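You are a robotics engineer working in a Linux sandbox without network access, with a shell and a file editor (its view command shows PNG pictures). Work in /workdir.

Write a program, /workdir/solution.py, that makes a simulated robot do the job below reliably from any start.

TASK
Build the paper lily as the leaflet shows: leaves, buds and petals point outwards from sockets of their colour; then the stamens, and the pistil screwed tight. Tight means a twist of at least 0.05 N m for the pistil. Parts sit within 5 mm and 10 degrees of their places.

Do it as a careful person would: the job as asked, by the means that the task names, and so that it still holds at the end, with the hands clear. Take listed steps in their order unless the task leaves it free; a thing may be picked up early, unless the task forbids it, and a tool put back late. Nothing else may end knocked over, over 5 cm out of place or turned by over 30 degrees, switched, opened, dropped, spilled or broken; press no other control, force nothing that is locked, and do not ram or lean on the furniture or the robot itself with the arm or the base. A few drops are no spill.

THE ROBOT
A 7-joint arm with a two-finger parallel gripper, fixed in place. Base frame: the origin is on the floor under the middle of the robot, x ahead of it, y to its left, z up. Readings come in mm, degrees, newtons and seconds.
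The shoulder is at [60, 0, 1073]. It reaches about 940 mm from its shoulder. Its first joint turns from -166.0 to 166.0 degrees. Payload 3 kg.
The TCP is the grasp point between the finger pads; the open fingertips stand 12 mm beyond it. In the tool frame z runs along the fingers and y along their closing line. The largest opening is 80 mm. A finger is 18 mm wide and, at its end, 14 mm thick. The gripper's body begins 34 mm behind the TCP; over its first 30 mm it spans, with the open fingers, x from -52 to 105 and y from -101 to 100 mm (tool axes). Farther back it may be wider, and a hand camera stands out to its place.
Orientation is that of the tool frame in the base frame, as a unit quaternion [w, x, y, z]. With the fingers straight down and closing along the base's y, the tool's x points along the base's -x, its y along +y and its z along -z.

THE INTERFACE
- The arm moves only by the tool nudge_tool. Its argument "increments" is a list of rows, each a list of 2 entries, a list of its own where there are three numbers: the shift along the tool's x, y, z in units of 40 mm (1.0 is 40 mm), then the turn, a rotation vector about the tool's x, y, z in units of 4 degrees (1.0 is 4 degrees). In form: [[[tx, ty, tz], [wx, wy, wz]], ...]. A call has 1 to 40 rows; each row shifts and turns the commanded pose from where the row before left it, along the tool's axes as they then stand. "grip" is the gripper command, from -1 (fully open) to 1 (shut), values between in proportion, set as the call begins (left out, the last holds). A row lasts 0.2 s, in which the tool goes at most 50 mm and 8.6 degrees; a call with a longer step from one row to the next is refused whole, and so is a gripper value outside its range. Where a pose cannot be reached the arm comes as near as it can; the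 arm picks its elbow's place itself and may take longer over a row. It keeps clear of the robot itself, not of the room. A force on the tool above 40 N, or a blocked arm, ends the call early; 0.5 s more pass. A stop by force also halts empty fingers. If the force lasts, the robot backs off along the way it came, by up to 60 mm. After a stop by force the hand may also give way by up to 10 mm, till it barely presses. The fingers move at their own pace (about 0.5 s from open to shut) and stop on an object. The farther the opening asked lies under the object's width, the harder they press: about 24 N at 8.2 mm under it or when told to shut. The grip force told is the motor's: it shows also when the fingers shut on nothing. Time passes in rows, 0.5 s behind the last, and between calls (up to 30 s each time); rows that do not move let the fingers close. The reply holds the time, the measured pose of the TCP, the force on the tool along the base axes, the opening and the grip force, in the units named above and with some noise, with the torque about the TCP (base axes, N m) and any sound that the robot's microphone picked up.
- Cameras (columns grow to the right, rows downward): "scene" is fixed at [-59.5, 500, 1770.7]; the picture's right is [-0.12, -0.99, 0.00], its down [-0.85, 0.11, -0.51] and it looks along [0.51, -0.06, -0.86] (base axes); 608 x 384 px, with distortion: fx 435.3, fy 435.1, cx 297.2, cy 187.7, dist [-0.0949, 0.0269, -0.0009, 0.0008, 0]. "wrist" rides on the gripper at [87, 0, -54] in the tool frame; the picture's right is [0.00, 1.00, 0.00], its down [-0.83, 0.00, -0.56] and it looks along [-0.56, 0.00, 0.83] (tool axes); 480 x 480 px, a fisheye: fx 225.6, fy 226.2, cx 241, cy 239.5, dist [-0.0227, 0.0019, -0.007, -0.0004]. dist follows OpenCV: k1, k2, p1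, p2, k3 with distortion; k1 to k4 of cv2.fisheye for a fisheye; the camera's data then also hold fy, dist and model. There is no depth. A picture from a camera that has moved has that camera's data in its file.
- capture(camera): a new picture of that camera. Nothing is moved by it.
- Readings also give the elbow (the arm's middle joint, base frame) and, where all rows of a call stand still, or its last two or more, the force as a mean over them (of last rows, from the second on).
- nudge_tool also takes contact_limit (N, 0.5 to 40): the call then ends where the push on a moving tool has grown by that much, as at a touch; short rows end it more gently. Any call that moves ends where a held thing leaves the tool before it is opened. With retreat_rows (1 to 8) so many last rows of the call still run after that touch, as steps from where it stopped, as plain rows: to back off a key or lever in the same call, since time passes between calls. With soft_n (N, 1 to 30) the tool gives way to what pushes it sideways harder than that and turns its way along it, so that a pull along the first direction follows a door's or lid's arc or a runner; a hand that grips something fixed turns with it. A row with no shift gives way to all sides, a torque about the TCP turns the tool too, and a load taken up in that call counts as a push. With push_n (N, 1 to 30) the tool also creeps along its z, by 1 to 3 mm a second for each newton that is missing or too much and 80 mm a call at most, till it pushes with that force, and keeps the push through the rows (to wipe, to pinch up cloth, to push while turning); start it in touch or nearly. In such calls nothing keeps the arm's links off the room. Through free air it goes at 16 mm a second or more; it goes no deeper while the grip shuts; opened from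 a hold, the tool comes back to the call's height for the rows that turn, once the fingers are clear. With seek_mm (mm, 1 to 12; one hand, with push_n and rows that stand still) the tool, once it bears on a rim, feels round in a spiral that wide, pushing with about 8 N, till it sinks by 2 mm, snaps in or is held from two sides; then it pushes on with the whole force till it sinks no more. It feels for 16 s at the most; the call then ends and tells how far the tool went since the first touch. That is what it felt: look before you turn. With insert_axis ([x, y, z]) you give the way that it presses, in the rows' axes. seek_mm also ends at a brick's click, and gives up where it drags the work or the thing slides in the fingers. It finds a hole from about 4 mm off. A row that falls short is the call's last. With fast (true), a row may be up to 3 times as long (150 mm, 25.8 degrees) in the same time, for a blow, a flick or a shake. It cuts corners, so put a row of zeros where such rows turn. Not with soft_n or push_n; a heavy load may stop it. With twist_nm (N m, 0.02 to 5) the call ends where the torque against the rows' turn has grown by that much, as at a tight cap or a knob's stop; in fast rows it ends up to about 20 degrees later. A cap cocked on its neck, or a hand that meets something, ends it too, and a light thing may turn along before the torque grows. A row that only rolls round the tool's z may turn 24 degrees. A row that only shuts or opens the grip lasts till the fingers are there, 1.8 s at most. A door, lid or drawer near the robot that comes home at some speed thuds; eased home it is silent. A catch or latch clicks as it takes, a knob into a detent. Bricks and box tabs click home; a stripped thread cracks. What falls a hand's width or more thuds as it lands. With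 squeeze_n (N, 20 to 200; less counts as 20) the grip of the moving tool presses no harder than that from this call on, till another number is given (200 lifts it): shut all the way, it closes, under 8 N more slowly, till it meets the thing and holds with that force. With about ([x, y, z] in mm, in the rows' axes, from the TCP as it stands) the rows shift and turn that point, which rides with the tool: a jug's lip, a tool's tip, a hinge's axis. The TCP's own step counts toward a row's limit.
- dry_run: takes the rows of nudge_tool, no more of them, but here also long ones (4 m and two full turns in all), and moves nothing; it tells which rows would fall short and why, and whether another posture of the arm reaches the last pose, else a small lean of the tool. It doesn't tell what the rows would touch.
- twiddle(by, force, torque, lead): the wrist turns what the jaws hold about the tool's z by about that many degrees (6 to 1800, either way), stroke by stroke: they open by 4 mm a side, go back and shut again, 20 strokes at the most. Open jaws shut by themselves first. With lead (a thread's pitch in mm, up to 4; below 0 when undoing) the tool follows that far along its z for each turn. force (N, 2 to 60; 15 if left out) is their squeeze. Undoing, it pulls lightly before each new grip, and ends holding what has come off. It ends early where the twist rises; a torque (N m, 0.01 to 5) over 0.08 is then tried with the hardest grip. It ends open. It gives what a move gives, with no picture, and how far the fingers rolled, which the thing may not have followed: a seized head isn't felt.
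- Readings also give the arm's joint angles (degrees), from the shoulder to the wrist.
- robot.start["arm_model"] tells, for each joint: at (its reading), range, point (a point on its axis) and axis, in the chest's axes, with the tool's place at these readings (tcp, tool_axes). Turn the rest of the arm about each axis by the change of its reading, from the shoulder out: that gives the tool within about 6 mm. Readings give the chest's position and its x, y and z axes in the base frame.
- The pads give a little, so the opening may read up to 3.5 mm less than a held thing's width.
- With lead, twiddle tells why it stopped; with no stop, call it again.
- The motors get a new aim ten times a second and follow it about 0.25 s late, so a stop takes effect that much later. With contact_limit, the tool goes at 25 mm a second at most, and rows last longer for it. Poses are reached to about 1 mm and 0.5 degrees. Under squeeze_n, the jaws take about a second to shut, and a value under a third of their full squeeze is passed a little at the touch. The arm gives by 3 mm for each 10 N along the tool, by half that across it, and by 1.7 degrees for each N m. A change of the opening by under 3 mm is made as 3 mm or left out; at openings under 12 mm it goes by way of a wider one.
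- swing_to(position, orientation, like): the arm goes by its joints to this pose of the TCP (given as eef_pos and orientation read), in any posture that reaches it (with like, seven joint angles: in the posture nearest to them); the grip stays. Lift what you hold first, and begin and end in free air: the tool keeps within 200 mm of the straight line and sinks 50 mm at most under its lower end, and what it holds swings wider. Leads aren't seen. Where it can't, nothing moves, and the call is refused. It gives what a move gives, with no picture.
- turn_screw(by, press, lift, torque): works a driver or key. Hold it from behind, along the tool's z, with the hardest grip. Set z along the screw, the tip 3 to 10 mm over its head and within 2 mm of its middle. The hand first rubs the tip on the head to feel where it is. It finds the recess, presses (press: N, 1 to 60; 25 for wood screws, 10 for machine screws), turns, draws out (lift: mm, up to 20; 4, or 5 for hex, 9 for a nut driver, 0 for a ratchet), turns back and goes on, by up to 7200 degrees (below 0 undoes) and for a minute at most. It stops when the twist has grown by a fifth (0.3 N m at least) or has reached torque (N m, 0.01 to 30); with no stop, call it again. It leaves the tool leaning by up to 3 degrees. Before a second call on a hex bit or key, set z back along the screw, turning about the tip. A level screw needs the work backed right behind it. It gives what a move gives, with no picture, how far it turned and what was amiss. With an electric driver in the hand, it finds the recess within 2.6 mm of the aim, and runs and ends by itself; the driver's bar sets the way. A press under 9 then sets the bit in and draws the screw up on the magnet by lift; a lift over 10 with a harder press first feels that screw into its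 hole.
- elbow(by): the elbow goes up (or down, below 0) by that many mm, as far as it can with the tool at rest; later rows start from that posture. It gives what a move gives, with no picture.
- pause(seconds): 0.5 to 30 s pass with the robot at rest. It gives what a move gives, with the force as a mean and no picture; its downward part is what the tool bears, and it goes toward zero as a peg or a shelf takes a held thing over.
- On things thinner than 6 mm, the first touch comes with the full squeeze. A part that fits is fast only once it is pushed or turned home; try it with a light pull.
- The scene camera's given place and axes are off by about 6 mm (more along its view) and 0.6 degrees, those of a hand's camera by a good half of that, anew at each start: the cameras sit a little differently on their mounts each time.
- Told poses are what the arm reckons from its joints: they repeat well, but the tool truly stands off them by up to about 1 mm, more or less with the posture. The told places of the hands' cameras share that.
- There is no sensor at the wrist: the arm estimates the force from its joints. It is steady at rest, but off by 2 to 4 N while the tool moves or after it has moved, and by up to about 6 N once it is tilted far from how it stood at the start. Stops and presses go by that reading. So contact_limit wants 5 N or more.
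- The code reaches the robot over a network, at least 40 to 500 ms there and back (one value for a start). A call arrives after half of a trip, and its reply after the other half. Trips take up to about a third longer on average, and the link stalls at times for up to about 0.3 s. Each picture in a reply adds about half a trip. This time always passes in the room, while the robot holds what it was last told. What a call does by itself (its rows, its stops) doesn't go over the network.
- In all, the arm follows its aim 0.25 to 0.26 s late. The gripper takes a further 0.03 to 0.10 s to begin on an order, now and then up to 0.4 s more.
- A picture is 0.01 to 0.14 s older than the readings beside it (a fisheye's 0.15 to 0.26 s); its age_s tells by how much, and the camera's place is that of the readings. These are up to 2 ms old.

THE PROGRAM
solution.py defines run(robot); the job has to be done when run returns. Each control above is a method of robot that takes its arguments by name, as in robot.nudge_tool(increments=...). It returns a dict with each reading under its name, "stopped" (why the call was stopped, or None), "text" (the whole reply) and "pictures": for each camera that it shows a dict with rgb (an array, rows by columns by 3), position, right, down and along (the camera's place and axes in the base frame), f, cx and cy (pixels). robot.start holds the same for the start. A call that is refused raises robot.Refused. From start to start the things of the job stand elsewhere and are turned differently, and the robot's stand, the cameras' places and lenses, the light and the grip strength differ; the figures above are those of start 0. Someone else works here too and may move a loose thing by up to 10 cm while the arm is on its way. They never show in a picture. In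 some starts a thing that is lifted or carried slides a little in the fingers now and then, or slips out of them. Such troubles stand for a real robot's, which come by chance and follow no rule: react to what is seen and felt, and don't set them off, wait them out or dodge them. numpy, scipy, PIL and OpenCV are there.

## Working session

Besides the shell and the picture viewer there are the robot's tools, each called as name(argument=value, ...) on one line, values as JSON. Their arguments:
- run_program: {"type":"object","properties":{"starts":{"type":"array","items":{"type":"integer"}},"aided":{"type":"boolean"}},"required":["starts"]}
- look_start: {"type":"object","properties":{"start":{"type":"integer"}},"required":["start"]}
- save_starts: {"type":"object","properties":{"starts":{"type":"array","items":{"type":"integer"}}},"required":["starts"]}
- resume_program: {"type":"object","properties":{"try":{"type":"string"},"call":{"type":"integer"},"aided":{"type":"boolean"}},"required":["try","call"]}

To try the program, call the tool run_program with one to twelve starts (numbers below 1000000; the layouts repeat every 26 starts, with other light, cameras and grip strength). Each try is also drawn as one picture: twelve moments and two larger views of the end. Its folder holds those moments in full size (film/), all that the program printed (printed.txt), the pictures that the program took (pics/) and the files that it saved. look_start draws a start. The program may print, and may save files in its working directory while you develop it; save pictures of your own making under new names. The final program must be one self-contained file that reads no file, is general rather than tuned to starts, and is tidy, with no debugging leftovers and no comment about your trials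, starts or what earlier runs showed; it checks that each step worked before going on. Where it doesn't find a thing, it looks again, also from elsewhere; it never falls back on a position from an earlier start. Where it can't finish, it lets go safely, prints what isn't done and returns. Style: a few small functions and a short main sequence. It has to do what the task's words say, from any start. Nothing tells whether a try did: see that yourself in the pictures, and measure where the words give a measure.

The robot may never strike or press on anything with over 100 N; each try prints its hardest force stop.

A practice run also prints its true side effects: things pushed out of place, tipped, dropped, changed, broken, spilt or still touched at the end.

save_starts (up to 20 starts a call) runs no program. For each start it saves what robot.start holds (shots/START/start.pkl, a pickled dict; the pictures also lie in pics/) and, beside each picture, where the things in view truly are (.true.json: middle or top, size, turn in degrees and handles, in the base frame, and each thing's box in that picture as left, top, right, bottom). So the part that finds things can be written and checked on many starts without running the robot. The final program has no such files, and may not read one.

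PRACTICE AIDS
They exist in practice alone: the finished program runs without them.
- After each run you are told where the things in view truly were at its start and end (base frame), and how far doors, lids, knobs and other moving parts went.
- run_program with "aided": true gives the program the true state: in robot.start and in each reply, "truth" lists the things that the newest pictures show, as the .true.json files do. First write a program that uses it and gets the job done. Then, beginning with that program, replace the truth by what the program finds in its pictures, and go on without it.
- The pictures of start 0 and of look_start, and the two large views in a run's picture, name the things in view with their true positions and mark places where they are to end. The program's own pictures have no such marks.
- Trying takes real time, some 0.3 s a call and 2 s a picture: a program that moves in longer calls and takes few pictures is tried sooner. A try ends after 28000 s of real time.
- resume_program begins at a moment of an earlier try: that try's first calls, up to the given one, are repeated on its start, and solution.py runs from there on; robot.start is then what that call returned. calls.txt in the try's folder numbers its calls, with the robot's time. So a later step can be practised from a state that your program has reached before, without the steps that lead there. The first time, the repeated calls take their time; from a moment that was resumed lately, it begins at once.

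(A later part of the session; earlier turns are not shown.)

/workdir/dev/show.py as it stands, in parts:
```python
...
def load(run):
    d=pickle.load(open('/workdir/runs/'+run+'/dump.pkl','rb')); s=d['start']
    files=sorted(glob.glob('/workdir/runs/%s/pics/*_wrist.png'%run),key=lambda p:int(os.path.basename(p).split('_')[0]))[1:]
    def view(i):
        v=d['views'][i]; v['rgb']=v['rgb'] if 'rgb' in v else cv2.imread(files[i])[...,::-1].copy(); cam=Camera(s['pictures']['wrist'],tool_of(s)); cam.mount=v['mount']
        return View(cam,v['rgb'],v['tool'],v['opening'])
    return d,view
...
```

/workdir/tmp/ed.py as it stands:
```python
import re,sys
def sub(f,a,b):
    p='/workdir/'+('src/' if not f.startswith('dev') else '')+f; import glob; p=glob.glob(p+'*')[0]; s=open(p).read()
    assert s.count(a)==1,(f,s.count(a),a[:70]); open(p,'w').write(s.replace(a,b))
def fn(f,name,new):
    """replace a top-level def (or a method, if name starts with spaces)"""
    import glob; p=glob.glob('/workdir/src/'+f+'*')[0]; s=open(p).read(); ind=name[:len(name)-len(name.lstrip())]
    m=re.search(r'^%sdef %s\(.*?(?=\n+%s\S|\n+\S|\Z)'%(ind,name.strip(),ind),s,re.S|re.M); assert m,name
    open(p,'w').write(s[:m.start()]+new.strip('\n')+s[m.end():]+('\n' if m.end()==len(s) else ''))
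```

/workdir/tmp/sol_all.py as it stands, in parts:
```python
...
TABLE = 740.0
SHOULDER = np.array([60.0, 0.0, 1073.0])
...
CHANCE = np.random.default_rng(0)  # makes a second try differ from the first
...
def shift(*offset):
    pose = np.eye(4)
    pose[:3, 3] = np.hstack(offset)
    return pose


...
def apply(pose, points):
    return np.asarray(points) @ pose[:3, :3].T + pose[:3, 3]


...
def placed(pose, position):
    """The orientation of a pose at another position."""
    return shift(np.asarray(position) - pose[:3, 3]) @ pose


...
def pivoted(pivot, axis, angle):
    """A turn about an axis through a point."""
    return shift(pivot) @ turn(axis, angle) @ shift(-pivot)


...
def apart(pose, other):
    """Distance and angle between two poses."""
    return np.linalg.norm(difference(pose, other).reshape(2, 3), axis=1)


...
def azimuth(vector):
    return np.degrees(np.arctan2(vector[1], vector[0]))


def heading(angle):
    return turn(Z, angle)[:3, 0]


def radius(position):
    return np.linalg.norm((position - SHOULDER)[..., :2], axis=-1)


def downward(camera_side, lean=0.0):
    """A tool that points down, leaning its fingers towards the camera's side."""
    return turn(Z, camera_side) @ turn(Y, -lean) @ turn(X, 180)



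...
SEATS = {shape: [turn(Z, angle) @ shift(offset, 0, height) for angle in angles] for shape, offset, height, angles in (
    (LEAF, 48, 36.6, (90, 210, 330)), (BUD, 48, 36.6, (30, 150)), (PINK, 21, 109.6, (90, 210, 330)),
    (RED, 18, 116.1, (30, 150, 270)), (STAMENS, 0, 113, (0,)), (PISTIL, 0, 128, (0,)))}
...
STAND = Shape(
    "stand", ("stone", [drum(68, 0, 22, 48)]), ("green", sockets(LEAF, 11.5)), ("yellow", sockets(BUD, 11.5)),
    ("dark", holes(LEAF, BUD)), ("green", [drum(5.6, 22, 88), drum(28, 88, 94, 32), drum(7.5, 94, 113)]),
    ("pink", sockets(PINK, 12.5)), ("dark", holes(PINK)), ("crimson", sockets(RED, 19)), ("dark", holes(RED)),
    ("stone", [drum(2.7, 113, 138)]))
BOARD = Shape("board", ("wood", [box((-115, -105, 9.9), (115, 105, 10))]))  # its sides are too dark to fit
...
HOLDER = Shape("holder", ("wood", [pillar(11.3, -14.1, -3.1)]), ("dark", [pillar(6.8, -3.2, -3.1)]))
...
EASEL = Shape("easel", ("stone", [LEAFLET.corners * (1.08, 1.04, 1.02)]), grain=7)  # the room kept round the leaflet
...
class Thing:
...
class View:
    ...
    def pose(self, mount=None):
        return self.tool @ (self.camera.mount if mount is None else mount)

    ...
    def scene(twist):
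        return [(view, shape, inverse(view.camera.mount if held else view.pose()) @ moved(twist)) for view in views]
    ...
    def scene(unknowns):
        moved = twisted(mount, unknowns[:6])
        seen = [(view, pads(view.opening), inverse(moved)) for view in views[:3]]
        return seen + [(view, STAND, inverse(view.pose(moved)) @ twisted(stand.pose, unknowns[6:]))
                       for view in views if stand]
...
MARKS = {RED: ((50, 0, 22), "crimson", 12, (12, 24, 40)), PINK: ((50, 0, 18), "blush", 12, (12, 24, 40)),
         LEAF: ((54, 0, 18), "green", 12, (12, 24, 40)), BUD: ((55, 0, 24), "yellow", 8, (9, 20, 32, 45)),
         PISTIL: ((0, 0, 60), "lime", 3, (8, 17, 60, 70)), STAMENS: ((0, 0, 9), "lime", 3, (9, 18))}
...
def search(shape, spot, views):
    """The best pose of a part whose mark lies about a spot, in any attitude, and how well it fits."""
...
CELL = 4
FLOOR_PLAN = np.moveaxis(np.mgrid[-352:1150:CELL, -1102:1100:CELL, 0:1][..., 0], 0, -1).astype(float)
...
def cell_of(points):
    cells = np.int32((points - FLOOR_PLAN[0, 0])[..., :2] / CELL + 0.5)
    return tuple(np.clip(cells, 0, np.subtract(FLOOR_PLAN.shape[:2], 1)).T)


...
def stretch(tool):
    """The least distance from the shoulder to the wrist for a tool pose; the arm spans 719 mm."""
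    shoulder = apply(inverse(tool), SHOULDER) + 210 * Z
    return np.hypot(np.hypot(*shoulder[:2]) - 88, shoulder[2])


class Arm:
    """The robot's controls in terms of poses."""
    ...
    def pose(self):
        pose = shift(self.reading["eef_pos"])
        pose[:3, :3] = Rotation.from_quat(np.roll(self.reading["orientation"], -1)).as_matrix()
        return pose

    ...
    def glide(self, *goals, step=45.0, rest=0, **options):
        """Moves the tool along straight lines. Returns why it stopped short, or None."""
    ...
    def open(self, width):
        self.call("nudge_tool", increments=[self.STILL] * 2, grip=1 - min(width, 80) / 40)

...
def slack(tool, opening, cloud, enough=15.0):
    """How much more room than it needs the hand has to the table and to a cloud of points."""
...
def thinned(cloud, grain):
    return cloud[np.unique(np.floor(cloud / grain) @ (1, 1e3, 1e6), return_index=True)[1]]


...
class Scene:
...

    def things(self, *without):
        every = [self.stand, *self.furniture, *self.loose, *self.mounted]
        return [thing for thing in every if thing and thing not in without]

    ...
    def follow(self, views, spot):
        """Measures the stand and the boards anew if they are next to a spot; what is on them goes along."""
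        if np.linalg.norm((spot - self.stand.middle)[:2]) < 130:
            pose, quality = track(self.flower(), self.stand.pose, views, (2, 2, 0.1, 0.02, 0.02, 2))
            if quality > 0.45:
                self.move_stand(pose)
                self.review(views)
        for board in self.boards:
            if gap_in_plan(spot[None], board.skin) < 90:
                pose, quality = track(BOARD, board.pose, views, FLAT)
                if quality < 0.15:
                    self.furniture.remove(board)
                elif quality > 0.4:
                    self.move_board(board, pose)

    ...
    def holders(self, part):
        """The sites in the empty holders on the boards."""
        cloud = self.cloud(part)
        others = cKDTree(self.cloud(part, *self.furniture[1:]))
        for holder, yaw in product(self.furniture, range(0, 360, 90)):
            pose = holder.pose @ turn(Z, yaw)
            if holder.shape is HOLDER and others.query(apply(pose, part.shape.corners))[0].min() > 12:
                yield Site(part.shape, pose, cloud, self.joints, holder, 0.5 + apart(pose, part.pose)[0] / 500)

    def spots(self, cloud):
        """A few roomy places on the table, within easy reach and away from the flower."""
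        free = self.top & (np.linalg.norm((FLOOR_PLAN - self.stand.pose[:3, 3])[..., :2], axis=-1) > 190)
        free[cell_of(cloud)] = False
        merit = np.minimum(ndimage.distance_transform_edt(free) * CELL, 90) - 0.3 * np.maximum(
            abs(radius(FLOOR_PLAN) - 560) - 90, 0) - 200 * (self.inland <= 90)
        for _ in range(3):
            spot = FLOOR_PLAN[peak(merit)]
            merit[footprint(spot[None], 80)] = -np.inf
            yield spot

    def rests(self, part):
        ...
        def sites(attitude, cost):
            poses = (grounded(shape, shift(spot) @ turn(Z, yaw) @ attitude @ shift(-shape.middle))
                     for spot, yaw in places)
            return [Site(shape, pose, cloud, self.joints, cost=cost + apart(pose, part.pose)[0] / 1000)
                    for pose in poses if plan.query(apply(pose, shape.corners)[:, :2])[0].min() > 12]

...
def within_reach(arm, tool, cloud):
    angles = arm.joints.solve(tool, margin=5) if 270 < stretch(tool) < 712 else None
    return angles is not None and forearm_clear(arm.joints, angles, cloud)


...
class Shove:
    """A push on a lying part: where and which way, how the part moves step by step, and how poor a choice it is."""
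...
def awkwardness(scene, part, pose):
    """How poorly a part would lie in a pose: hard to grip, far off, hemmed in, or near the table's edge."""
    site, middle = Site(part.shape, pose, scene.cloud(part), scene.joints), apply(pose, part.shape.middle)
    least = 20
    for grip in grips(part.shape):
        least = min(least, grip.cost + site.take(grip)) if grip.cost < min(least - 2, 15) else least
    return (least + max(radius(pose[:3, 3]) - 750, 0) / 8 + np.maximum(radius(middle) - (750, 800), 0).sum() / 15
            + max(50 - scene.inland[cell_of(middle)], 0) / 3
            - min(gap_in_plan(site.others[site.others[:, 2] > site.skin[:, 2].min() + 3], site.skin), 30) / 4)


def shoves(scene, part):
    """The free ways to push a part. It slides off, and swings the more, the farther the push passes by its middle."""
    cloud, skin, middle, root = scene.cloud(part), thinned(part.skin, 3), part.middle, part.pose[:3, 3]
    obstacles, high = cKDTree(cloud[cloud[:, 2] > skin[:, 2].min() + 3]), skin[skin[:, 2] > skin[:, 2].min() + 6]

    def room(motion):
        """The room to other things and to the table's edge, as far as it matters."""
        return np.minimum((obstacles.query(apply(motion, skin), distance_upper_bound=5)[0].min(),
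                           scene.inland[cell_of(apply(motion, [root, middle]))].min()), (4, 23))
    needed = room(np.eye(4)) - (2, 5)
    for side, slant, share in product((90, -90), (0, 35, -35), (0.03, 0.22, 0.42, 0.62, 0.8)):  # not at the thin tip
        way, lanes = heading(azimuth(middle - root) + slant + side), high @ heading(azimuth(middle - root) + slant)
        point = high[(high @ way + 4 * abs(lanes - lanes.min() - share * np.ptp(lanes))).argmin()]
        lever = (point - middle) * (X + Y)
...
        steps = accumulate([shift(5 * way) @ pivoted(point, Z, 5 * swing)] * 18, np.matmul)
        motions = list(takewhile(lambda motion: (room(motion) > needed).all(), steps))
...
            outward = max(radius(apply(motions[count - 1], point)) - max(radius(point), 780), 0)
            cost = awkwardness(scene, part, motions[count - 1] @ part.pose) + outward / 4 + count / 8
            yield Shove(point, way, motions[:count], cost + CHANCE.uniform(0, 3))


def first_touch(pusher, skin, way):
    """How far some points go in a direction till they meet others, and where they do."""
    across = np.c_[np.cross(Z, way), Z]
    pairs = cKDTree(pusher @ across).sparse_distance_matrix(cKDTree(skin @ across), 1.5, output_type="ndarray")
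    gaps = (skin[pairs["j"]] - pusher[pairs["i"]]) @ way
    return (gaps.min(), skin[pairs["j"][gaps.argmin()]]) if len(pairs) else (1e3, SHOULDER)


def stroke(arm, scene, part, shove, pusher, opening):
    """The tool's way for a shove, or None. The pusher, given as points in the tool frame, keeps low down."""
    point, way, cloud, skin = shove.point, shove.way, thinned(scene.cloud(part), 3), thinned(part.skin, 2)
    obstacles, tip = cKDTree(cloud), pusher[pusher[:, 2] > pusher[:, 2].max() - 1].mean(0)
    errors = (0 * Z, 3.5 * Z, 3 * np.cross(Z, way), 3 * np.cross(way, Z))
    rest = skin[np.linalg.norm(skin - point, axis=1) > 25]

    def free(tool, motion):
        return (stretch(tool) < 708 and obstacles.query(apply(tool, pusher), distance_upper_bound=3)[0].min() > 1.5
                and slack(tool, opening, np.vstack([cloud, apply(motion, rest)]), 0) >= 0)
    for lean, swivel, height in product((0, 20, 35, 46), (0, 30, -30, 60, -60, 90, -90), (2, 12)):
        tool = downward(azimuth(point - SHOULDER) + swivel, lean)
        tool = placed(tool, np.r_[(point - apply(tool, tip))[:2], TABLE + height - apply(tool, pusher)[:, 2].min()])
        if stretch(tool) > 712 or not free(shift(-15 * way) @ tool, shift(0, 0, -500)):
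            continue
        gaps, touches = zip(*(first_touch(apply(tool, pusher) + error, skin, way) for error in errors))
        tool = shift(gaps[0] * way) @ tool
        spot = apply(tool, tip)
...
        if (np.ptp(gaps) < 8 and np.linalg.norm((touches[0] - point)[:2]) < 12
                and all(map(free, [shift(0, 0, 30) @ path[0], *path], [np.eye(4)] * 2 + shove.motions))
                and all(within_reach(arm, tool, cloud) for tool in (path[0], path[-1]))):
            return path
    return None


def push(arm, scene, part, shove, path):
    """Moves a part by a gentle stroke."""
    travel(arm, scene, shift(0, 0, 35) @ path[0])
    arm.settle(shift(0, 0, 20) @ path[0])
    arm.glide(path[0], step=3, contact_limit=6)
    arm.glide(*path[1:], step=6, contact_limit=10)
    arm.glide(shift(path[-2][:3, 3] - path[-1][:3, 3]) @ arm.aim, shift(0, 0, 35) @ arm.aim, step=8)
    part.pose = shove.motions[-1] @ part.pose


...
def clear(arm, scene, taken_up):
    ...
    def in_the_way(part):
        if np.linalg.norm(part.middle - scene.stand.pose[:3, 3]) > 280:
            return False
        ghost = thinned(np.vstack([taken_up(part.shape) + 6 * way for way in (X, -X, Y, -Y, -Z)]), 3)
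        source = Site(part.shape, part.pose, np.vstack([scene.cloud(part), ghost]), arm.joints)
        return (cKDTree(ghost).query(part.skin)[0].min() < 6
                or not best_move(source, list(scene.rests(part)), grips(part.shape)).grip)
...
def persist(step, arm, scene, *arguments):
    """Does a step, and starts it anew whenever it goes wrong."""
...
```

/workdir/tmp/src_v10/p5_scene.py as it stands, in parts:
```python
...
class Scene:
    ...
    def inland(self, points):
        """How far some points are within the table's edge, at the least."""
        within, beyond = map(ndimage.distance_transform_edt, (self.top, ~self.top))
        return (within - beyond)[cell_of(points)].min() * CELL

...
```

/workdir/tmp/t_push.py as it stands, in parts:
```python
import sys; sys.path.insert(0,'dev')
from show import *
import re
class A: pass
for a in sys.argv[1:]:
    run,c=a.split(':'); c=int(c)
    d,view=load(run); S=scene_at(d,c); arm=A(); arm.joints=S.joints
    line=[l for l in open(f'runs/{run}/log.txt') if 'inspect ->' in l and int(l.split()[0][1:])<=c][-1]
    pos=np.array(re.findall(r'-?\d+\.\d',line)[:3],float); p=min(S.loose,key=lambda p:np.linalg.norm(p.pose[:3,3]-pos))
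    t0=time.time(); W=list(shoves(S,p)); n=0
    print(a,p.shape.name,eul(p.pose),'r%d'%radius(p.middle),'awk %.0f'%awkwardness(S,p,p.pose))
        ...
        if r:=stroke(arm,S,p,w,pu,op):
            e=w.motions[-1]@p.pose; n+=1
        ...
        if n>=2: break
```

```bash
cd /workdir && cp -r src tmp/src_v11; ./tr 052 | cut -c1-900; W=150 ./lg 052_start121 1000 1754 'inspect ->|TROUBLE|carry|push op|let_go|SOUND|insert|held-plan' | head -60
```

```text
052_start117 moves 32: c1181 REVIEW v 236 237 le0.17 le0.00 le0.17 bu0.09 bu-0.04 pi0.04 pi0.75 pi0.68 re0.10;c1199 fingers missed red;c1242 red gone;
052_start118 moves 23: 
052_start119 moves 23: c826 red slipped;c990 red gone;c1073 red sits badly in fingers;c1075 red slipped;c1116 red gone;
052_start121 moves 38: c1130 red slipped;c1166 red slipped;c1208 red gone;c1348 red gone;c1370 red lies where hand cannot get at it;c1391 red lies where hand cannot get at it;c1412 red lies where hand cannot get at it;c1561 red lies where hand cannot get at it;c1581 red lies where hand cannot get at it;c1602 red lies where hand cannot get at it;c1622 red lies where hand cannot get at it;c1643 red lies where hand cannot get at it;c1668 red lies where hand cannot get at it;c1688 red lies where hand cannot get at it;c1709 red lies where hand cannot get at it;c1730 red lies where hand cannot get at it;c1753 red lies where hand cannot get at it;
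052_start150 moves 22: 
052_start46 moves 32: c715 bud gone;c984 pink slipped;c1384 red sits badly in fingers;
c1004 inspect -> red petal 665.1 276.3 764.0 -44.8 2.9 -0.3 r681 low 10.0
c1004 carry 2.6 r0l0i stand(579.2 521.5 856.0 41.2 -0.0 -0.0) gap 0.0
c1018 take_hold -> held-plan 0.8 -0.1 0.2 0.5 1.5 -0.1
c1018 insert stand(579.2 521.5 856.0 41.2 -0.0 -0.0) gap 0.0
c1056 let_go off -0.9 0.4 3.5 -0.0 -0.4 -0.0
c1064 inspect -> red petal 579.0 521.8 856.3 41.1 2.6 -0.5 r777 low 102.3
c1074 inspect -> red petal 490.6 210.9 752.3 47.4 19.4 -44.3 r515 low -0.1
c1074 carry 14.2 r26l0i holde(664.8 277.0 764.0 -45.0 0.0 0.0) gap 0.4
c1093 take_hold -> held-plan -0.3 -0.1 0.0 0.2 -1.3 -0.1
c1093 insert holde(664.8 277.0 764.0 -45.0 0.0 0.0) gap 3.5
c1105 let_go off 0.2 0.4 3.9 0.2 0.3 -0.1
c1116 inspect -> red petal 664.9 276.3 764.0 -45.1 2.7 -0.3 r680 low 10.0
c1116 carry 2.6 r0l0i stand(548.6 515.3 856.0 161.3 0.0 0.0) gap 0.0
c1129 take_hold -> held-plan -0.5 -0.1 -0.3 0.0 -1.8 0.2
c1129 insert stand(548.6 515.3 856.0 161.3 0.0 0.0) gap 0.0
c1130 TROUBLE the red petal slipped out of the fingers
c1152 inspect -> red petal 653.8 333.5 752.4 -37.7 18.8 -43.7 r712 low 0.0
c1152 carry 23.8 r40l-12i table7(39.0 685.0 810.3 33.7 64.0 0.0) gap 0.0
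c1165 take_hold -> held-plan -0.1 0.0 0.2 2.6 -0.1 -2.2
c1166 TROUBLE the red petal slipped out of the fingers
c1208 TROUBLE the red petal is not where it was
c1237 inspect -> red petal 577.1 471.6 788.1 -103.8 42.9 47.3 r657 low -0.9
c1237 carry none
c1244 inspect -> pistil 629.6 156.6 749.6 6.8 -0.3 -0.0 r590 low 9.6
c1258 take_hold -> held-plan -0.2 -0.8 -0.2 0.6 -0.2 0.2
c1258 push op15 at 65.2 -20.8 36.3 dir 103 n5 lean 19 z 66 st526 exp 598.2 476.6 788.1 -98.8 42.9 47.3 r678
c1272 let_go off -0.1 0.0 -0.1 0.2 0.4 0.1
c1287 inspect -> red petal 541.4 494.1 783.6 -45.8 38.2 52.7 r672 low -0.3
c1287 carry none
c1294 inspect -> pistil 480.5 258.2 739.6 153.8 0.3 0.2 r493 low -0.4
c1308 take_hold -> held-plan 0.1 0.3 -0.3 -0.6 -0.2 0.1
c1308 push op15 at 62.0 -19.8 35.3 dir 66 n5 lean 46 z 51 st453 exp 549.2 501.7 783.6 -32.8 38.2 52.7 r693
c1321 let_go off -0.3 0.0 -0.4 0.1 -0.1 -0.1
c1348 TROUBLE the red petal is not where it was
c1370 inspect -> red petal 521.8 461.9 797.1 9.5 32.5 96.1 r668 low 0.1
c1370 carry none
c1370 TROUBLE the red petal lies where the hand cannot get at it
c1391 inspect -> red petal 522.4 461.0 798.5 10.7 34.5 96.3 r668 low -0.5
c1391 carry none
c1391 TROUBLE the red petal lies where the hand cannot get at it
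c1412 inspect -> red petal 521.5 461.6 796.9 9.9 33.3 95.1 r668 low -0.4
c1412 carry none
c1412 TROUBLE the red petal lies where the hand cannot get at it
c1433 inspect -> red petal 846.4 299.4 752.4 -34.5 19.2 -43.9 r879 low 0.0
c1433 carry none
c1440 inspect -> pistil 480.0 257.7 739.9 77.1 -0.0 -0.3 r492 low -0.2
c1454 take_hold -> held-plan -0.4 1.0 0.1 -1.2 -0.4 0.4
c1454 push op14 at 58.9 10.9 30.6 dir -105 n18 lean 35 z 69 st690 exp 780.2 292.2 752.4 -64.4 19.2 -43.9 r796
c1469 let_go off -0.1 0.6 -0.2 0.3 0.3 -0.1
c1478 inspect -> red petal 778.2 268.5 752.4 -43.0 18.5 -43.7 r800 low 0.0
c1478 carry 24.1 r40l-18i table7(41.2 682.4 810.3 46.0 64.0 0.0) gap 0.0
c1492 take_hold -> held-plan -0.3 -0.3 0.9 -3.2 -6.0 2.4
c1502 let_go off 5.0 -0.0 63.8 0.0 39.9 0.0
c1511 inspect -> red petal 30.1 671.0 753.9 46.7 23.7 0.0 r704 low 0.0
c1511 carry 0.7 r-0l0o stand(548.4 514.9 855.7 161.4 0.0 0.0) gap 0.7
c1524 take_hold -> held-plan 0.1 -0.0 0.2 -0.1 0.5 -0.3
c1524 insert stand(548.4 514.9 855.7 161.4 0.0 0.0) gap 0.4
c1540 let_go off -0.7 0.5 2.5 -0.0 -0.0 -0.3
c1554 inspect -> red petal 548.0 515.6 856.0 161.6 2.9 0.4 r693 low 101.9
c1561 inspect -> red petal 521.4 462.1 796.6 9.7 33.4 96.9 r667 low -1.7
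```

```bash
cd /workdir && sed -n '1166,1167p' runs/052_start121/calls.txt | cut -c1-400; W=200 ./lg 052_start121 1165 1167 . | head -5; cat > tmp/t_slip.py <<'EOF'
import glob,re
for run in sorted(glob.glob('runs/04[0-9]*')+glob.glob('runs/05[02]*')):
    try: L=open(run+'/log.txt').read().split('\n')
    except: continue
    out=[]; stand=None; src=None; tgt=''; phase=''; pend=None
    for l in L:
        m=re.search(r'locate_stand -> (\S+) (\S+)',l)
        if m: stand=(float(m[1]),float(m[2]))
        if ' carry ' in l and 'none' not in l: tgt=l.split()[3]+'>'+l.split()[4][:5]; phase='pick'; c0=int(l.split()[0][1:])
        if 'take_hold ->' in l: phase='go'; c0=int(l.split()[0][1:])
        if 'slipped' in l and 'TROUBLE' in l:
            pend=(l.split('the ')[1].split(' slipped')[0],'%s %s %s+%d'%(l.split()[0],tgt,phase,int(l.split()[0][1:])-c0)); out.append(pend[0][:3]+' '+pend[1])
    if out:
        end=open(run+'/printed.txt').read(); m=re.search(r'mounted (\d+)',end)
        print(run[5:],'m'+(m[1] if m else '?'),'; '.join(out))
EOF
python3 tmp/t_slip.py | cut -c1-260
```

```text
1166 1820.4 s nudge_tool
1167 1821.8 s nudge_tool
c1165 f294 fit_held red petal v 241 q 0.55 (0.55 0.66) d 0.3 0.5 0.3 2.5 -0.4 -1.9
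c1165 take_hold -> held-plan -0.1 0.0 0.2 2.6 -0.1 -2.2
c1165 lay table7(39.0 685.0 810.3 33.7 64.0 0.0)
c1166 TROUBLE the red petal slipped out of the fingers
c1166 free_hand 
040_start53 m1 lea c161 r0l18i>stand go+1
040_start55 m13 red c74 r26l0o>table go+5; lea c495 r0l18i>stand go+2
040_start62 m13 pin c546 r0l18i>stand go+2; pin c721 r26l0i>holde go+1; pis c1360 r-0l0o>stand go+12
040_start63 m13 red c1037 r-0l0o>stand go+7
041_start53 m13 pin c750 r0l-6i>stand go+2
042_start81 m7 lea c257 r0l18i>stand go+4; pin c866 r0l24i>stand go+3
042_start83 m7 lea c211 r0l18i>stand go+5; pin c697 r0l18i>stand go+3
042_start84 m8 lea c135 r0l18i>stand go+7; pin c789 r0l6i>stand go+7
042_start86 m9 pin c719 r0l18i>stand go+3; pin c946 r26l0i>holde pick+13; red c1501 r0l0i>stand go+3
042_start87 m7 bud c301 r-80l0i>stand go+3; pin c776 r0l18i>stand go+3
043_start104 m13 bud c405 r-80l15i>stand go+1; bud c481 r0l36i>stand pick+12; pin c767 r-26l0i>holde go+4
043_start105 m? lea c93 r0l18i>stand pick+13; pis c509 r35l12i>stand go+53
043_start106 m13 lea c175 r-0l-36o>table go+1; lea c309 r35l12i>stand pick+10; red c996 r40l0o>holde go+1
043_start107 m? pin c861 r0l6i>stand go+1
043_start108 m? pin c1084 r0l6i>stand pick+11
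043_start109 m? bud c376 r-90l15i>stand go+1; bud c446 r0l30i>stand go+1; bud c523 r80l15i>stand go+4
043_start111 m13 lea c366 r35l12i>stand go+1; red c1371 r26l0o>holde go+1
043_start89 m13 red c830 r-0l0o>stand go+5
044_start105 m13 sta c1185 r-0l0o>stand pick+14
044_start107 m13 lea c160 r0l18i>stand go+1
044_start108 m13 red c1211 r-0l0o>stand go+36
045_start114 m13 red c846 r0l0i>stand go+1
045_start115 m13 pin c521 r-26l18i>holde go+1; red c813 r26l-6i>holde go+1
046_start133 m13 red c69 r26l0i>table go+1; lea c399 r0l24i>stand go+1; lea c493 r35l0o>holde go+1; lea c582 r-35l12i>stand go+2; pin c1114 r0l18i>stand go+1; red c1496 r30l-24i>holde pick+15; red c1662 r26l-24o>holde go+1; sta c1778 r-0l0o>stand go+2
046_start135 m13 red c769 r26l0i>holde go+1; red c908 r-26l0i>holde go+1; red c1085 r26l0i>holde go+1
046_start136 m13 pin c696 r0l18i>stand go+1
047_start134 m11 sta c1277 r-0l-0o>stand go+2; sta c1357 r90l0o>table go+2; sta c1470 r-0l0o>stand go+2
047_start14 m13 pin c658 r-0l-36o>holde go+1; pin c696 r30l0i>holde go+1
047_start142 m13 red c1451 r26l0o>holde go+1
048_start18 m13 pis c1127 r-0l-0o>stand go+1
048_start20 m9 bud c413 r-80l45i>stand pick+11; pis c1164 r0l0i>stand go+1
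048_start21 m13 lea c78 r0l18i>stand go+1
049_start18 m13 lea c223 r0l18i>stand go+1; lea c300 r35l12i>stand go+1; pis c1086 r26l0o>holde go+9
049_start20 m13 bud c270 r160l0i>table go+1; bud c1702 r-170l0i>table go+4
049_start24 m13 lea c265 r0l18i>stand pick+10; lea c308 r-30l12i>stand go+4; bud c570 r-80l15i>stand go+1; bud c644 r130l0i>table pick+11; red c1280 r30l-24i>holde go+1
050_start23 m13 pin c622 r0l24i>stand go+1
050_start46 m10 red c1120 r26l-18o>holde go+4; red c1271 r-0l0o>stand go+1; red c1309 r26l0o>holde go+1
050_start50 m13 lea c227 r0l18i>stand pick+13
050_start51 m13 lea c327 r35l0o>holde go+1; lea c366 r35l-6i>holde go+1; lea c398 r35l-6o>holde pick+12
052_start119 m13 red c826 r26l-12i>holde go+7; red c1075 r-0l0o>stand go+5
052_start121 m10 red c1130 r0l0i>stand go+1; red c1166 r40l-12i>table go+1
052_start46 m13 pin c984 r0l0i>stand pick+13
```

```bash
cd /workdir && grep -E 'c(1237|1287|1370) +f[0-9]+ (find_again|search)' runs/052_start121/log.txt | cut -c1-90; F=$(grep -E 'c(1237|1287|1370) +f[0-9]+ find_again' runs/052_start121/log.txt | awk '{print $2".0"}'); S=400 P=60 C=3 ./py dev/show.py 052_start121 $F
```

```text
c1237      f309 find_again red petal v 258 259 260 261 q 0.67 (0.67 0.67) d -0.2 -0.7 3.5 
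c1237      f310 search red petal v 258 259 260 261 q 0.66 d 26.5 40.6 24.2 72.7 -12.0 -110
c1287      f322 find_again red petal v 267 268 269 270 q 0.11 (0.11 0.26) d -5.6 -0.4 3.7 
c1287      f323 search red petal v 267 268 269 270 q 0.73 d -32.7 58.4 23.4 63.3 13.5 -58.
c1370      f339 find_again red petal v 288 289 q 0.71 (0.71 0.71) d 0.6 -0.6 1.5 1.1 -1.0 
c1370      f340 search red petal v 288 289 q 0.63 d -46.0 16.4 25.3 88.1 26.9 -16.8
```

View /workdir/tmp/a.png

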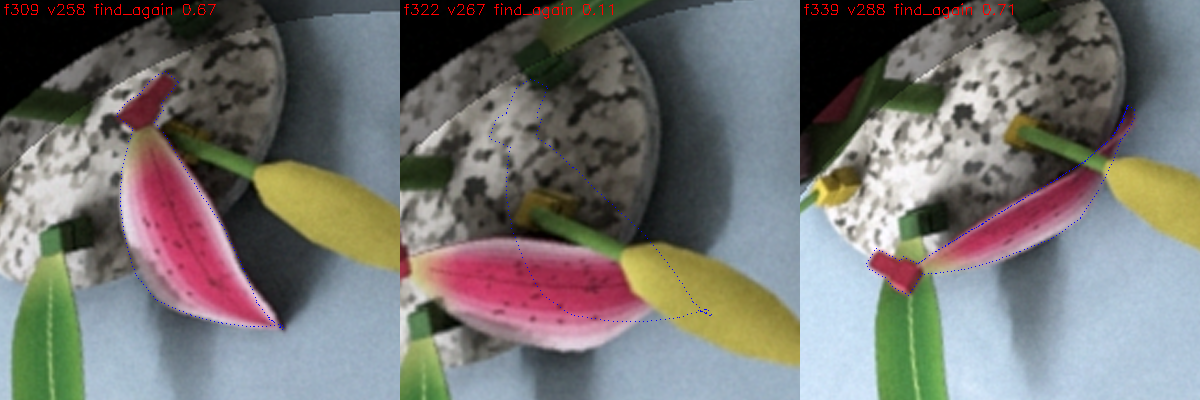

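```bash
cd /workdir/tmp && cat > e.py <<'EOF'
from ed import *
fn('p6','shoves','''
def shoves(scene, part):
    """The free ways to push a part. It slides off, and swings the more, the farther the push passes by its middle."""
    cloud, skin, middle, root = scene.cloud(part), thinned(part.skin, 3), part.middle, part.pose[:3, 3]
    obstacles, high = cKDTree(cloud[cloud[:, 2] > skin[:, 2].min() + 3]), skin[skin[:, 2] > skin[:, 2].min() + 6]

    def hindrance(motion):
        """How many of the part's points are next to other things, and how close it is to the table's edge."""
        return np.array([np.isfinite(obstacles.query(apply(motion, skin), distance_upper_bound=3)[0]).sum(),
                         max(23 - scene.inland[cell_of(apply(motion, [root, middle]))].min(), 0)])
    allowed, axis = hindrance(np.eye(4)) + (2, 5), azimuth(middle - root)
    for side, share in product((0, 55, 90, 125, -55, -90, -125), (0.03, 0.25, 0.45, 0.62, 0.8)):  # not at the thin tip
        way, lanes = heading(axis + side), high @ heading(axis + side - np.copysign(90, side))
        point = high[(high @ way + 4 * abs(lanes - lanes.min() - share * np.ptp(lanes))).argmin()]
        lever = (point - middle) * (X + Y)
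        swing = np.degrees(np.cross(lever, way)[2] / (lever @ lever + 2 * skin[:, :2].var(0).sum()))
        steps = accumulate([shift(5 * way) @ pivoted(point, Z, 5 * swing)] * 18, np.matmul)
        motions = list(takewhile(lambda motion: (hindrance(motion) <= allowed).all(), steps))
        for count in (count for count in (5, 9, 13, 18) if count <= len(motions)):
            outward = max(radius(apply(motions[count - 1], point)) - max(radius(point), 780), 0)
            cost = awkwardness(scene, part, motions[count - 1] @ part.pose) + outward / 4 + count / 8
            yield Shove(point, way, motions[:count], cost + CHANCE.uniform(0, 3))
''')
sub('p6','''            + max(50 - scene.inland[cell_of(middle)], 0) / 3
''','''            + max(50 - scene.inland[cell_of(middle)], 0) / 3 + max(190 - scene.off_flower(middle), 0) / 5
''')
sub('p6','hard to grip, far off, hemmed in, or near the table\'s edge','hard to grip, far off, hemmed in, by the flower or by the table\'s edge')
sub('p6','(0, 30, -30, 60, -60, 90, -90), (2, 12)):','(0, 30, -30, 60, -60, 90, -90), (2, 12, 25, 38)):')
sub('p5','''    def things(self, *without):''','''    def off_flower(self, points):
        return np.linalg.norm((points - self.stand.pose[:3, 3])[..., :2], axis=-1)

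    def haul(self, part, pose):
        """The cost of carrying a part to a pose: far, or over the flower, where it must not fall."""
        way = np.linspace(part.middle, apply(pose, part.shape.middle))
        return np.linalg.norm(way[-1] - way[0]) / 700 + 3 * (self.off_flower(way).min() < 150 and len(self.mounted) > 4)

    def things(self, *without):''')
sub('p5','np.linalg.norm((spot - self.stand.middle)[:2]) < 130','self.off_flower(spot) < 130')
sub('p5','(np.linalg.norm((FLOOR_PLAN - self.stand.pose[:3, 3])[..., :2], axis=-1) > 190)','(self.off_flower(FLOOR_PLAN) > 190)')
sub('p5','0.5 + apart(pose, part.pose)[0] / 500','0.5 + self.haul(part, pose)')
sub('p5','cost=cost + apart(pose, part.pose)[0] / 1000','cost=cost + self.haul(part, pose)')
sub('p7','np.linalg.norm(part.middle - scene.stand.pose[:3, 3]) > 280','scene.off_flower(part.middle) > 280')
EOF
python3 e.py; cd ..; ./mk;  awk 'length>120{print FILENAME": "FNR}' src/*.py
for a in 052_start121:1237 052_start121:1287 052_start121:1370 050_start46:960; do echo $a; done | xargs -P4 -I{} sh -c './py tmp/t_push.py {} 2>&1 | head -3' | cut -c1-140
```

```text
2133 solution.py
052_start121:1237 red petal [ 577.1  471.6  788.1 -103.8   42.9   47.3] r657 awk 43
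   rake at [ -3.   1. -14.] dir -76 n 9 lean 35 z 95 -> [536.1 459.6 -80.7] r626 awk 38 3s
   rake at [ -3.   1. -14.] dir -76 n 5 lean 35 z 95 -> [553.7 467.  -91. ] r640 awk 41 4s
050_start46:960 red petal [932.1 190.3 749.  153.6 -27.2 178.8] r857 awk 41
   rake at [7. 9. 6.] dir 54 n 18 lean 46 z 51 -> [836.7 176.8 114.2] r789 awk 23 5s
   rake at [-4.  4. -1.] dir 0 n 18 lean 35 z 59 -> [850.7 227.6 158.7] r787 awk 26 5s
052_start121:1370 red petal [521.8 461.9 797.1   9.5  32.5  96.1] r668 awk 45
   rake at [31. 11. 20.] dir -88 n 18 lean 19 z 102 -> [544.6 369.   20.4] r635 awk 11 6s
   rake at [19.  6. 12.] dir -158 n 18 lean 20 z 102 -> [468.7 374.   56.2] r591 awk 15 7s
052_start121:1287 red petal [541.4 494.1 783.6 -45.8  38.2  52.7] r672 awk 47
   rake at [19. 19. 18.] dir -78 n 18 lean 19 z 102 -> [495.7 407.  -29.1] r593 awk 9 5s
   rake at [24. 12. 17.] dir -113 n 18 lean 19 z 102 -> [459.8 422.7  -8.1] r592 awk 32 9s
```

```bash
cd /workdir/tmp && cat > e.py <<'EOF'
from ed import *
sub('p6','''    for lean, swivel, height in product((0, 20, 35, 46), (0, 30, -30, 60, -60, 90, -90), (2, 12, 25, 38)):''','''    for height, lean, swivel in product((2, 12, 25, 38), (0, 20, 35, 46), (0, 30, -30, 60, -60, 90, -90)):''')
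sub('p6','np.linalg.norm((touches[0] - point)[:2]) < 12','np.linalg.norm(touches[0] - point) < 14')
EOF
python3 e.py; cd ..; for a in 052_start121:1237 052_start121:1287 052_start121:1370 048_start15:659; do echo $a; done | xargs -P4 -I{} sh -c './py tmp/t_push.py {} 2>&1 | head -3' | cut -c1-140; ls -d runs/*res* 2>/dev/null | tail -3; grep -l -i "resum" dev/*.py tmp/*.py 2>/dev/null | head; grep -n "class Camera" -A28 src/p2*.py | head -50; sed -n '1236,1238p' runs/052_start121/calls.txt
```

```text
052_start121:1237 red petal [ 577.1  471.6  788.1 -103.8   42.9   47.3] r657 awk 43
   rake at [ -3.   1. -14.] dir -76 n 9 lean 35 z 95 -> [536.1 459.6 -80.7] r626 awk 38 4s
   rake at [ -3.   1. -14.] dir -76 n 5 lean 35 z 95 -> [553.7 467.  -91. ] r640 awk 41 4s
048_start15:659 pink petal [ 530.  -438.6  752.8   28.1   15.6  -40.3] r648 awk 22
   fing at [18. 15. 12.] dir -41 n 18 lean 35 z 27 -> [ 629.3 -443.9   50.3] r714 awk -1 7s
   fing at [18. 15. 12.] dir -41 n 13 lean 35 z 27 -> [ 601.6 -446.3   44.1] r697 awk -1 7s
052_start121:1370 red petal [521.8 461.9 797.1   9.5  32.5  96.1] r668 awk 45
   rake at [31. 11. 20.] dir -88 n 18 lean 19 z 102 -> [544.6 369.   20.4] r635 awk 11 7s
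   rake at [19.  6. 12.] dir -158 n 18 lean 20 z 102 -> [468.7 374.   56.2] r591 awk 15 8s
052_start121:1287 red petal [541.4 494.1 783.6 -45.8  38.2  52.7] r672 awk 47
   rake at [19. 19. 18.] dir -78 n 18 lean 19 z 102 -> [495.7 407.  -29.1] r593 awk 9 6s
   rake at [24. 12. 17.] dir -113 n 18 lean 19 z 102 -> [459.8 422.7  -8.1] r592 awk 32 10s
34:class Camera:
35-    """The fisheye on the wrist."""
36-    NEAREST = 21  # it shows nothing that is closer
37-
38-    def __init__(self, picture, tool):
39-        self.focus, self.centre = np.array([[picture["f"], picture["fy"]], [picture["cx"], picture["cy"]]])
40-        self.lens = [*picture["dist"][::-1], 1]
41-        told = shift(picture["position"])
42-        told[:3, :3] = Rotation.from_matrix(np.c_[picture["right"], picture["down"], picture["along"]]).as_matrix()
43-        self.mount = inverse(tool) @ told
44-        white = np.median(picture["rgb"][420:460, 200:280], axis=(0, 1))  # the gripper's body
45-        self.gain = np.float32(white[1] / white)
46-        rows, columns = np.indices(picture["rgb"].shape[:2])
47-        self.open = np.float32(np.hypot(columns - self.centre[0], rows - self.centre[1]) < self.focus[0])
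48-
49-    def pixels(self, points):
50-        """Where points in the camera's frame show."""
51-        across = np.hypot(points[..., 0], points[..., 1]) + 1e-9
52-        angle = np.minimum(np.arctan2(across, points[..., 2]), 1.5)
53-        scale = angle * np.polyval(self.lens, angle ** 2) / across
54-        return points[..., :2] * scale[..., None] * self.focus + self.centre
55-
56-    def outline(self, shape, pose):
57-        """Points on the borders between a shape's colours: their places on it, normals and colours."""
58-        pixels = self.pixels(apply(pose, shape.corners))
59-        fine = (pixels - pixels.min(0) + 4) * 3
60-        drawing = np.zeros(np.int32(fine.max(0)[::-1] + 13), np.uint8)
61-        sides, first = [], 0
62-        for index, piece in enumerate(shape.pieces):
1236 1943.3 s nudge_tool
1237 1943.5 s capture
1238 1957.8 s nudge_tool
```

```bash
cd /workdir && cat > dev/mkres.py <<'EOF'
# mkres.py RUN CALL [max advances]: a tail that goes on from a logged state
import sys,pickle,base64,zlib
run,call=sys.argv[1],int(sys.argv[2]); most=int(sys.argv[3]) if len(sys.argv)>3 else 99
d=pickle.load(open(f'/workdir/runs/{run}/dump.pkl','rb')); st=dict(d['start']); st['pictures']={'wrist':st['pictures']['wrist']}
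blob=base64.b64encode(zlib.compress(pickle.dumps((st,[s for s in d['scenes'] if s[0]<=call][-1],[v for v in d['views'] if v['call']<=call][-1]['mount'])))).decode()
open('/workdir/dev/res.py','w').write(f'''
import base64 as _b, zlib as _z
_st, (_n, _things, _top), _mount = _pk.loads(_z.decompress(_b.b64decode("{blob}")))
class _R: start = _st
def _run(robot):
    _S['start'] = _st; arm = Arm(_R); arm.robot, arm.reading = robot, robot.start; arm.aim = arm.pose; arm.camera.mount = _mount
    scene = Scene(arm.joints); scene.inland = CELL * (ndimage.distance_transform_edt(_top) - ndimage.distance_transform_edt(~_top))
    shapes = {{s.name: s for s in [*MARKS, STAND, HOLDER, BOARD, EASEL]}}
    for k, name, p in _things:
        if k == 'stand': scene.stand = Thing(STAND, p)
        else: getattr(scene, k).append(Thing(shapes[name], p))
    try:
        for _ in range({most}):
            shape = next(filter(scene.missing, SEATS), None)
            if shape is None: break
            persist(advance, arm, scene, shape)
    except Trouble as t: print('stopped', t)
''')
EOF
./py dev/mkres.py 052_start121 1237 6; ./mk dev/res.py
```

```text
2150 solution.py
```

resume_program(try="052_start121", call=1237)

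```text
start 121: the program ran to its end; ended at 2631 s after 361 calls; force stops 0; side effects: none; picture: runs/053_start121/film.png
truly, at the start (base frame, mm): flower stand middle [530.0, 466.0, 809.0], turned 129.0 degrees; paper leaf middle [66.0, 671.0, 745.0], turned 126.0 degrees; paper leaf middle [332.0, 385.0, 745.0], turned 43.0 degrees; paper leaf middle [436.0, 555.0, 745.0], turned -118.0 degrees; paper bud middle [612.0, 76.0, 751.0], turned -111.0 degrees; paper bud middle [771.0, -29.0, 747.0], turned 57.0 degrees; pink petal middle [252.0, 771.0, 745.0], turned 154.0 degrees; pink petal middle [219.0, 453.0, 745.0], turned -18.0 degrees; pink petal middle [379.0, 627.0, 767.0], turned 45.0 degrees; red petal middle [625.0, 350.0, 746.0], turned -115.0 degrees; red petal middle [468.0, 304.0, 746.0], turned 45.0 degrees; red petal middle [886.0, 281.0, 746.0], turned -35.0 degrees; stamen ring middle [716.0, 389.0, 766.0], turned -38.0 degrees; pistil middle [629.0, 156.0, 783.0], turned -135.0 degrees; peg board middle [247.0, 601.0, 750.0], turned -45.0 degrees
truly, at the end (base frame, mm): flower stand middle [559.0, 503.0, 809.0], turned 120.0 degrees; paper leaf middle [559.0, 604.0, 780.0], turned 90.0 degrees; paper leaf middle [647.0, 453.0, 780.0], turned -30.0 degrees; paper leaf middle [472.0, 452.0, 780.0], turned -150.0 degrees; paper bud middle [482.0, 547.0, 786.0], turned 150.0 degrees; paper bud middle [559.0, 414.0, 786.0], turned -90.0 degrees; pink petal middle [501.0, 469.0, 852.0], turned -150.0 degrees; pink petal middle [558.0, 570.0, 852.0], turned 90.0 degrees; pink petal middle [621.0, 521.0, 777.0], turned 65.0 degrees; red petal middle [541.0, 440.0, 757.0], turned -92.0 degrees; red petal middle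 [613.0, 535.0, 865.0], turned 30.0 degrees; red petal middle [505.0, 534.0, 865.0], turned 150.0 degrees; stamen ring middle [716.0, 389.0, 766.0], turned -38.0 degrees; pistil middle [448.0, 305.0, 747.0], turned 25.0 degrees; peg board middle [248.0, 600.0, 750.0], turned -45.0 degrees; leaflet middle [777.0, 579.0, 873.0], turned -54.0 degrees
mounted 9 calls 361 cpu 72 MB 264 troubles 5
```

```bash
cd /workdir && W=170 ./lg 053_start121 0 400 'inspect ->|TROUBLE|carry|push op|let_go|SOUND|insert|nudge|REVIEW|SHORT|locate_stand' | head -50
```

```text
c15 inspect -> red petal 576.9 471.4 788.7 -103.4 43.3 47.4 r657 low -0.9
c15 carry none
c22 inspect -> pistil 629.8 156.2 749.2 10.5 -0.4 -0.3 r590 low 9.1
c36 push op15 at -3.0 1.0 -13.9 dir -76 n9 lean 35 z 95 st578 exp 536.0 459.2 788.7 -80.2 43.3 47.4 r626
c49 let_go off -0.4 -1.1 -0.4 -0.3 -0.2 0.1
c63 REVIEW v 11 12 le0.00 le0.23 le0.00 bu0.25 bu0.26 pi-0.11 pi0.21 pi0.40 re0.04
c63 inspect -> red petal 563.8 476.4 780.5 -93.2 36.4 48.3 r652 low 0.5
c63 carry none
c70 inspect -> pistil 480.9 259.1 739.7 163.9 0.2 0.1 r494 low -0.3
c82 push op14 at -2.9 -2.0 -13.9 dir -21 n18 lean 46 z 88 st562 exp 521.8 397.5 780.5 -98.9 36.4 48.3 r567
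c101 let_go off -0.1 0.4 -0.5 0.2 -0.3 -0.0
c130 TROUBLE the red petal is not where it was
c144 f34 locate_stand flower v 26 27 28 29 q 0.59 (0.09 0.59) d -6.1 -6.9 -0.3 -0.1 0.0 -10.6
c144 locate_stand -> 559.0 502.8 739.5 120.7 0.1 0.1
c151 inspect -> red petal 547.7 483.4 771.2 -91.7 33.0 33.8 r646 low 0.0
c151 carry none
c151 TROUBLE the red petal lies where the hand cannot get at it
c164 f38 locate_stand flower v 32 33 34 35 q 0.58 (0.58 0.59) d 0.5 -0.4 -0.1 0.0 0.0 0.1
c164 locate_stand -> 558.8 502.9 739.5 120.7 0.1 0.1
c171 inspect -> red petal 547.7 483.5 770.4 -91.5 32.4 33.7 r647 low 0.3
c171 carry none
c171 TROUBLE the red petal lies where the hand cannot get at it
c184 f42 locate_stand flower v 38 39 40 41 q 0.61 (0.61 0.61) d 0.5 0.1 -0.0 -0.0 0.0 0.0
c184 locate_stand -> 558.9 503.1 739.6 120.7 0.1 0.1
c191 inspect -> red petal 547.6 484.4 769.7 -91.0 31.0 33.9 r647 low 1.6
c191 carry none
c191 TROUBLE the red petal lies where the hand cannot get at it
c204 f46 locate_stand flower v 44 45 46 47 q 0.59 (0.59 0.58) d 0.5 -0.2 -0.0 0.0 0.0 0.1
c204 locate_stand -> 558.8 503.0 739.6 120.7 0.1 0.1
c212 inspect -> red petal 846.2 299.4 752.4 -34.5 19.0 -43.9 r879 low 0.0
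c212 carry none
c239 TROUBLE the pistil is not where it was
c253 f59 locate_stand flower v 58 59 60 61 q 0.60 (0.60 0.60) d 0.1 0.0 0.1 0.0 0.0 -0.0
c253 locate_stand -> 558.9 503.0 739.7 120.7 0.1 0.1
c261 inspect -> red petal 846.2 299.3 752.3 -34.5 19.5 -44.1 r879 low -0.1
c261 carry none
c262 push op0 at -3.2 4.3 2.3 dir -105 n18 lean 46 z 26 st681 exp 815.2 222.9 752.3 19.8 19.5 -44.1 r830
c277 inspect -> red petal 823.2 273.2 752.4 -17.2 18.9 43.4 r837 low 0.0
c277 carry 16.6 r-26l-18o holde(771.4 171.2 763.3 135.1 -0.0 -0.0) gap 5.6
c293 insert holde(771.4 171.2 763.3 135.1 -0.0 -0.0) gap 5.4
c308 let_go off -0.2 1.1 5.3 -0.2 0.2 0.1
c317 inspect -> red petal 769.3 171.8 764.1 136.2 2.1 -1.4 r707 low 10.0
c317 carry 0.5 r-0l0o stand(543.3 512.0 855.8 150.7 0.0 0.1) gap 0.7
c332 insert stand(543.3 512.0 855.8 150.7 0.0 0.1) gap 0.4
c347 let_go off 0.1 -0.0 1.2 0.2 -0.4 0.0
c355 REVIEW v 79 80 le0.00 le0.34 le0.32 bu0.06 bu0.44 pi-0.47 pi0.77 pi0.78 re0.60
c361 inspect -> red petal 543.0 512.4 856.0 150.4 2.9 0.3 r695 low 101.9
```

```bash
cd /workdir/tmp && cat > e.py <<'EOF'
from ed import *
fn('p6','stroke','''
def stroke(arm, scene, part, shove, pusher, opening):
    """The tool's way for a shove, or None. The pusher, given as points in the tool frame, keeps low down."""
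    point, way, cloud, skin = shove.point, shove.way, thinned(scene.cloud(part), 3), thinned(part.skin, 2)
    obstacles, tip = cKDTree(cloud), pusher[pusher[:, 2] > pusher[:, 2].max() - 1].mean(0)
    errors = (0 * Z, 3.5 * Z, 3 * np.cross(Z, way), 3 * np.cross(way, Z))
    rest, motions = skin[np.linalg.norm(skin - point, axis=1) > 25], [np.eye(4), *shove.motions]

    def free(tool, motion, rises=(0,)):
        return stretch(tool) < 708 and all(
            obstacles.query(apply(tool, pusher) + rise * Z, distance_upper_bound=9)[0].min() > 1.5 + min(rise / 4, 5)
            and slack(tool, opening, np.vstack([cloud, apply(motion, rest)]) - rise * Z, 0) >= 0 for rise in rises)
    for height, lean, swivel in product((2, 12, 25, 38), (0, 20, 35, 46), (0, 30, -30, 60, -60, 90, -90)):
        tool = downward(azimuth(point - SHOULDER) + swivel, lean)
        tool = placed(tool, np.r_[(point - apply(tool, tip))[:2], TABLE + height - apply(tool, pusher)[:, 2].min()])
        if not free(shift(-10 * way) @ tool, shift(-500 * Z)):
            continue
        gaps, touches = zip(*(first_touch(apply(tool, pusher) + error, skin, way) for error in errors))
        tool = shift(gaps[0] * way) @ tool
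        spot = apply(tool, tip)
        path = [shift(apply(motion, spot) - spot) @ tool for motion in (shift(-8 * way), *shove.motions)]
        if (np.ptp(gaps) < 8 and np.linalg.norm(touches[0] - point) < 14 and all(map(free, path, motions))
                and all(free(path[end], motions[end], range(0, 160, 15)) and within_reach(arm, path[end], cloud)
                        for end in (0, -2))):
            return path
    return None
''')
sub('p6','arm.glide(shift(path[-2][:3, 3] - path[-1][:3, 3]) @ arm.aim, shift(0, 0, 35) @ arm.aim, step=8)','''back = shift(path[-2][:3, 3] - path[-1][:3, 3]) @ arm.aim
    arm.glide(back, shift(0, 0, 35) @ back, step=8)''')
EOF
python3 e.py; cd ..; for a in 052_start121:1237 052_start121:1287 052_start121:1370 048_start15:659 050_start46:960 050_start46:1044 048_start17:899 049_start24:351; do echo $a; done | xargs -P4 -I{} sh -c './py tmp/t_push.py {} 2>&1 | head -3' | cut -c1-140; ./mk dev/res.py
```

```text
052_start121:1237 red petal [ 577.1  471.6  788.1 -103.8   42.9   47.3] r657 awk 43
048_start15:659 pink petal [ 530.  -438.6  752.8   28.1   15.6  -40.3] r648 awk 22
   fing at [18. 15. 12.] dir -41 n 18 lean 35 z 27 -> [ 629.3 -443.9   50.3] r714 awk -1 9s
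   fing at [18. 15. 12.] dir -41 n 13 lean 35 z 27 -> [ 601.6 -446.3   44.1] r697 awk -1 9s
050_start46:960 red petal [932.1 190.3 749.  153.6 -27.2 178.8] r857 awk 41
   rake at [7. 9. 6.] dir 54 n 18 lean 46 z 51 -> [836.7 176.8 114.2] r789 awk 23 5s
   rake at [7. 9. 6.] dir 54 n 13 lean 46 z 51 -> [863.8 173.8 125.1] r806 awk 27 6s
052_start121:1370 red petal [521.8 461.9 797.1   9.5  32.5  96.1] r668 awk 45
   rake at [19.  6. 12.] dir -158 n 18 lean 20 z 102 -> [468.7 374.   56.2] r591 awk 15 10s
   rake at [19.  6. 12.] dir -158 n 13 lean 20 z 102 -> [475.9 402.4  43.3] r611 awk 26 16s
050_start46:1044 red petal [ 958.6  -84.1  752.4 -160.3   19.1  -43.9] r870 awk 44
   rake at [16. 14. 14.] dir -35 n 18 lean 35 z 59 -> [ 858.2  -77.8 -134.2] r788 awk 12 5s
   rake at [30. 15. 21.] dir -35 n 18 lean 35 z 59 -> [ 871.9  -59.7 -160.2] r781 awk 13 6s
048_start17:899 red petal [845.9 299.  752.4 -34.5  19.4 -43.5] r878 awk 38
   rake at [57. 10. 30.] dir -105 n 18 lean 35 z 69 -> [777.9 286.4 -61.4] r794 awk 11 6s
   rake at [-1.  3.  3.] dir -105 n 18 lean 19 z 76 -> [814.  220.9  19.6] r828 awk 15 6s
049_start24:351 leaf [389.6 462.5 748.2 -83.5 -16.3 177.2] r532 awk 29
   fing at [ 77. -10.  23.] dir -55 n 18 lean 35 z 27 -> [ 375.3  421.7 -135.4] r478 awk 12 5s
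   fing at [-4. -4. -3.] dir 0 n 18 lean 35 z 17 -> [395.2 373.  -88.1] r467 awk 16 6s
052_start121:1287 red petal [541.4 494.1 783.6 -45.8  38.2  52.7] r672 awk 47
2152 solution.py
```

```bash
cd /workdir && ./mk && awk 'length>120{print FILENAME": "FNR}' src/*.py
```

```text
2135 solution.py
```

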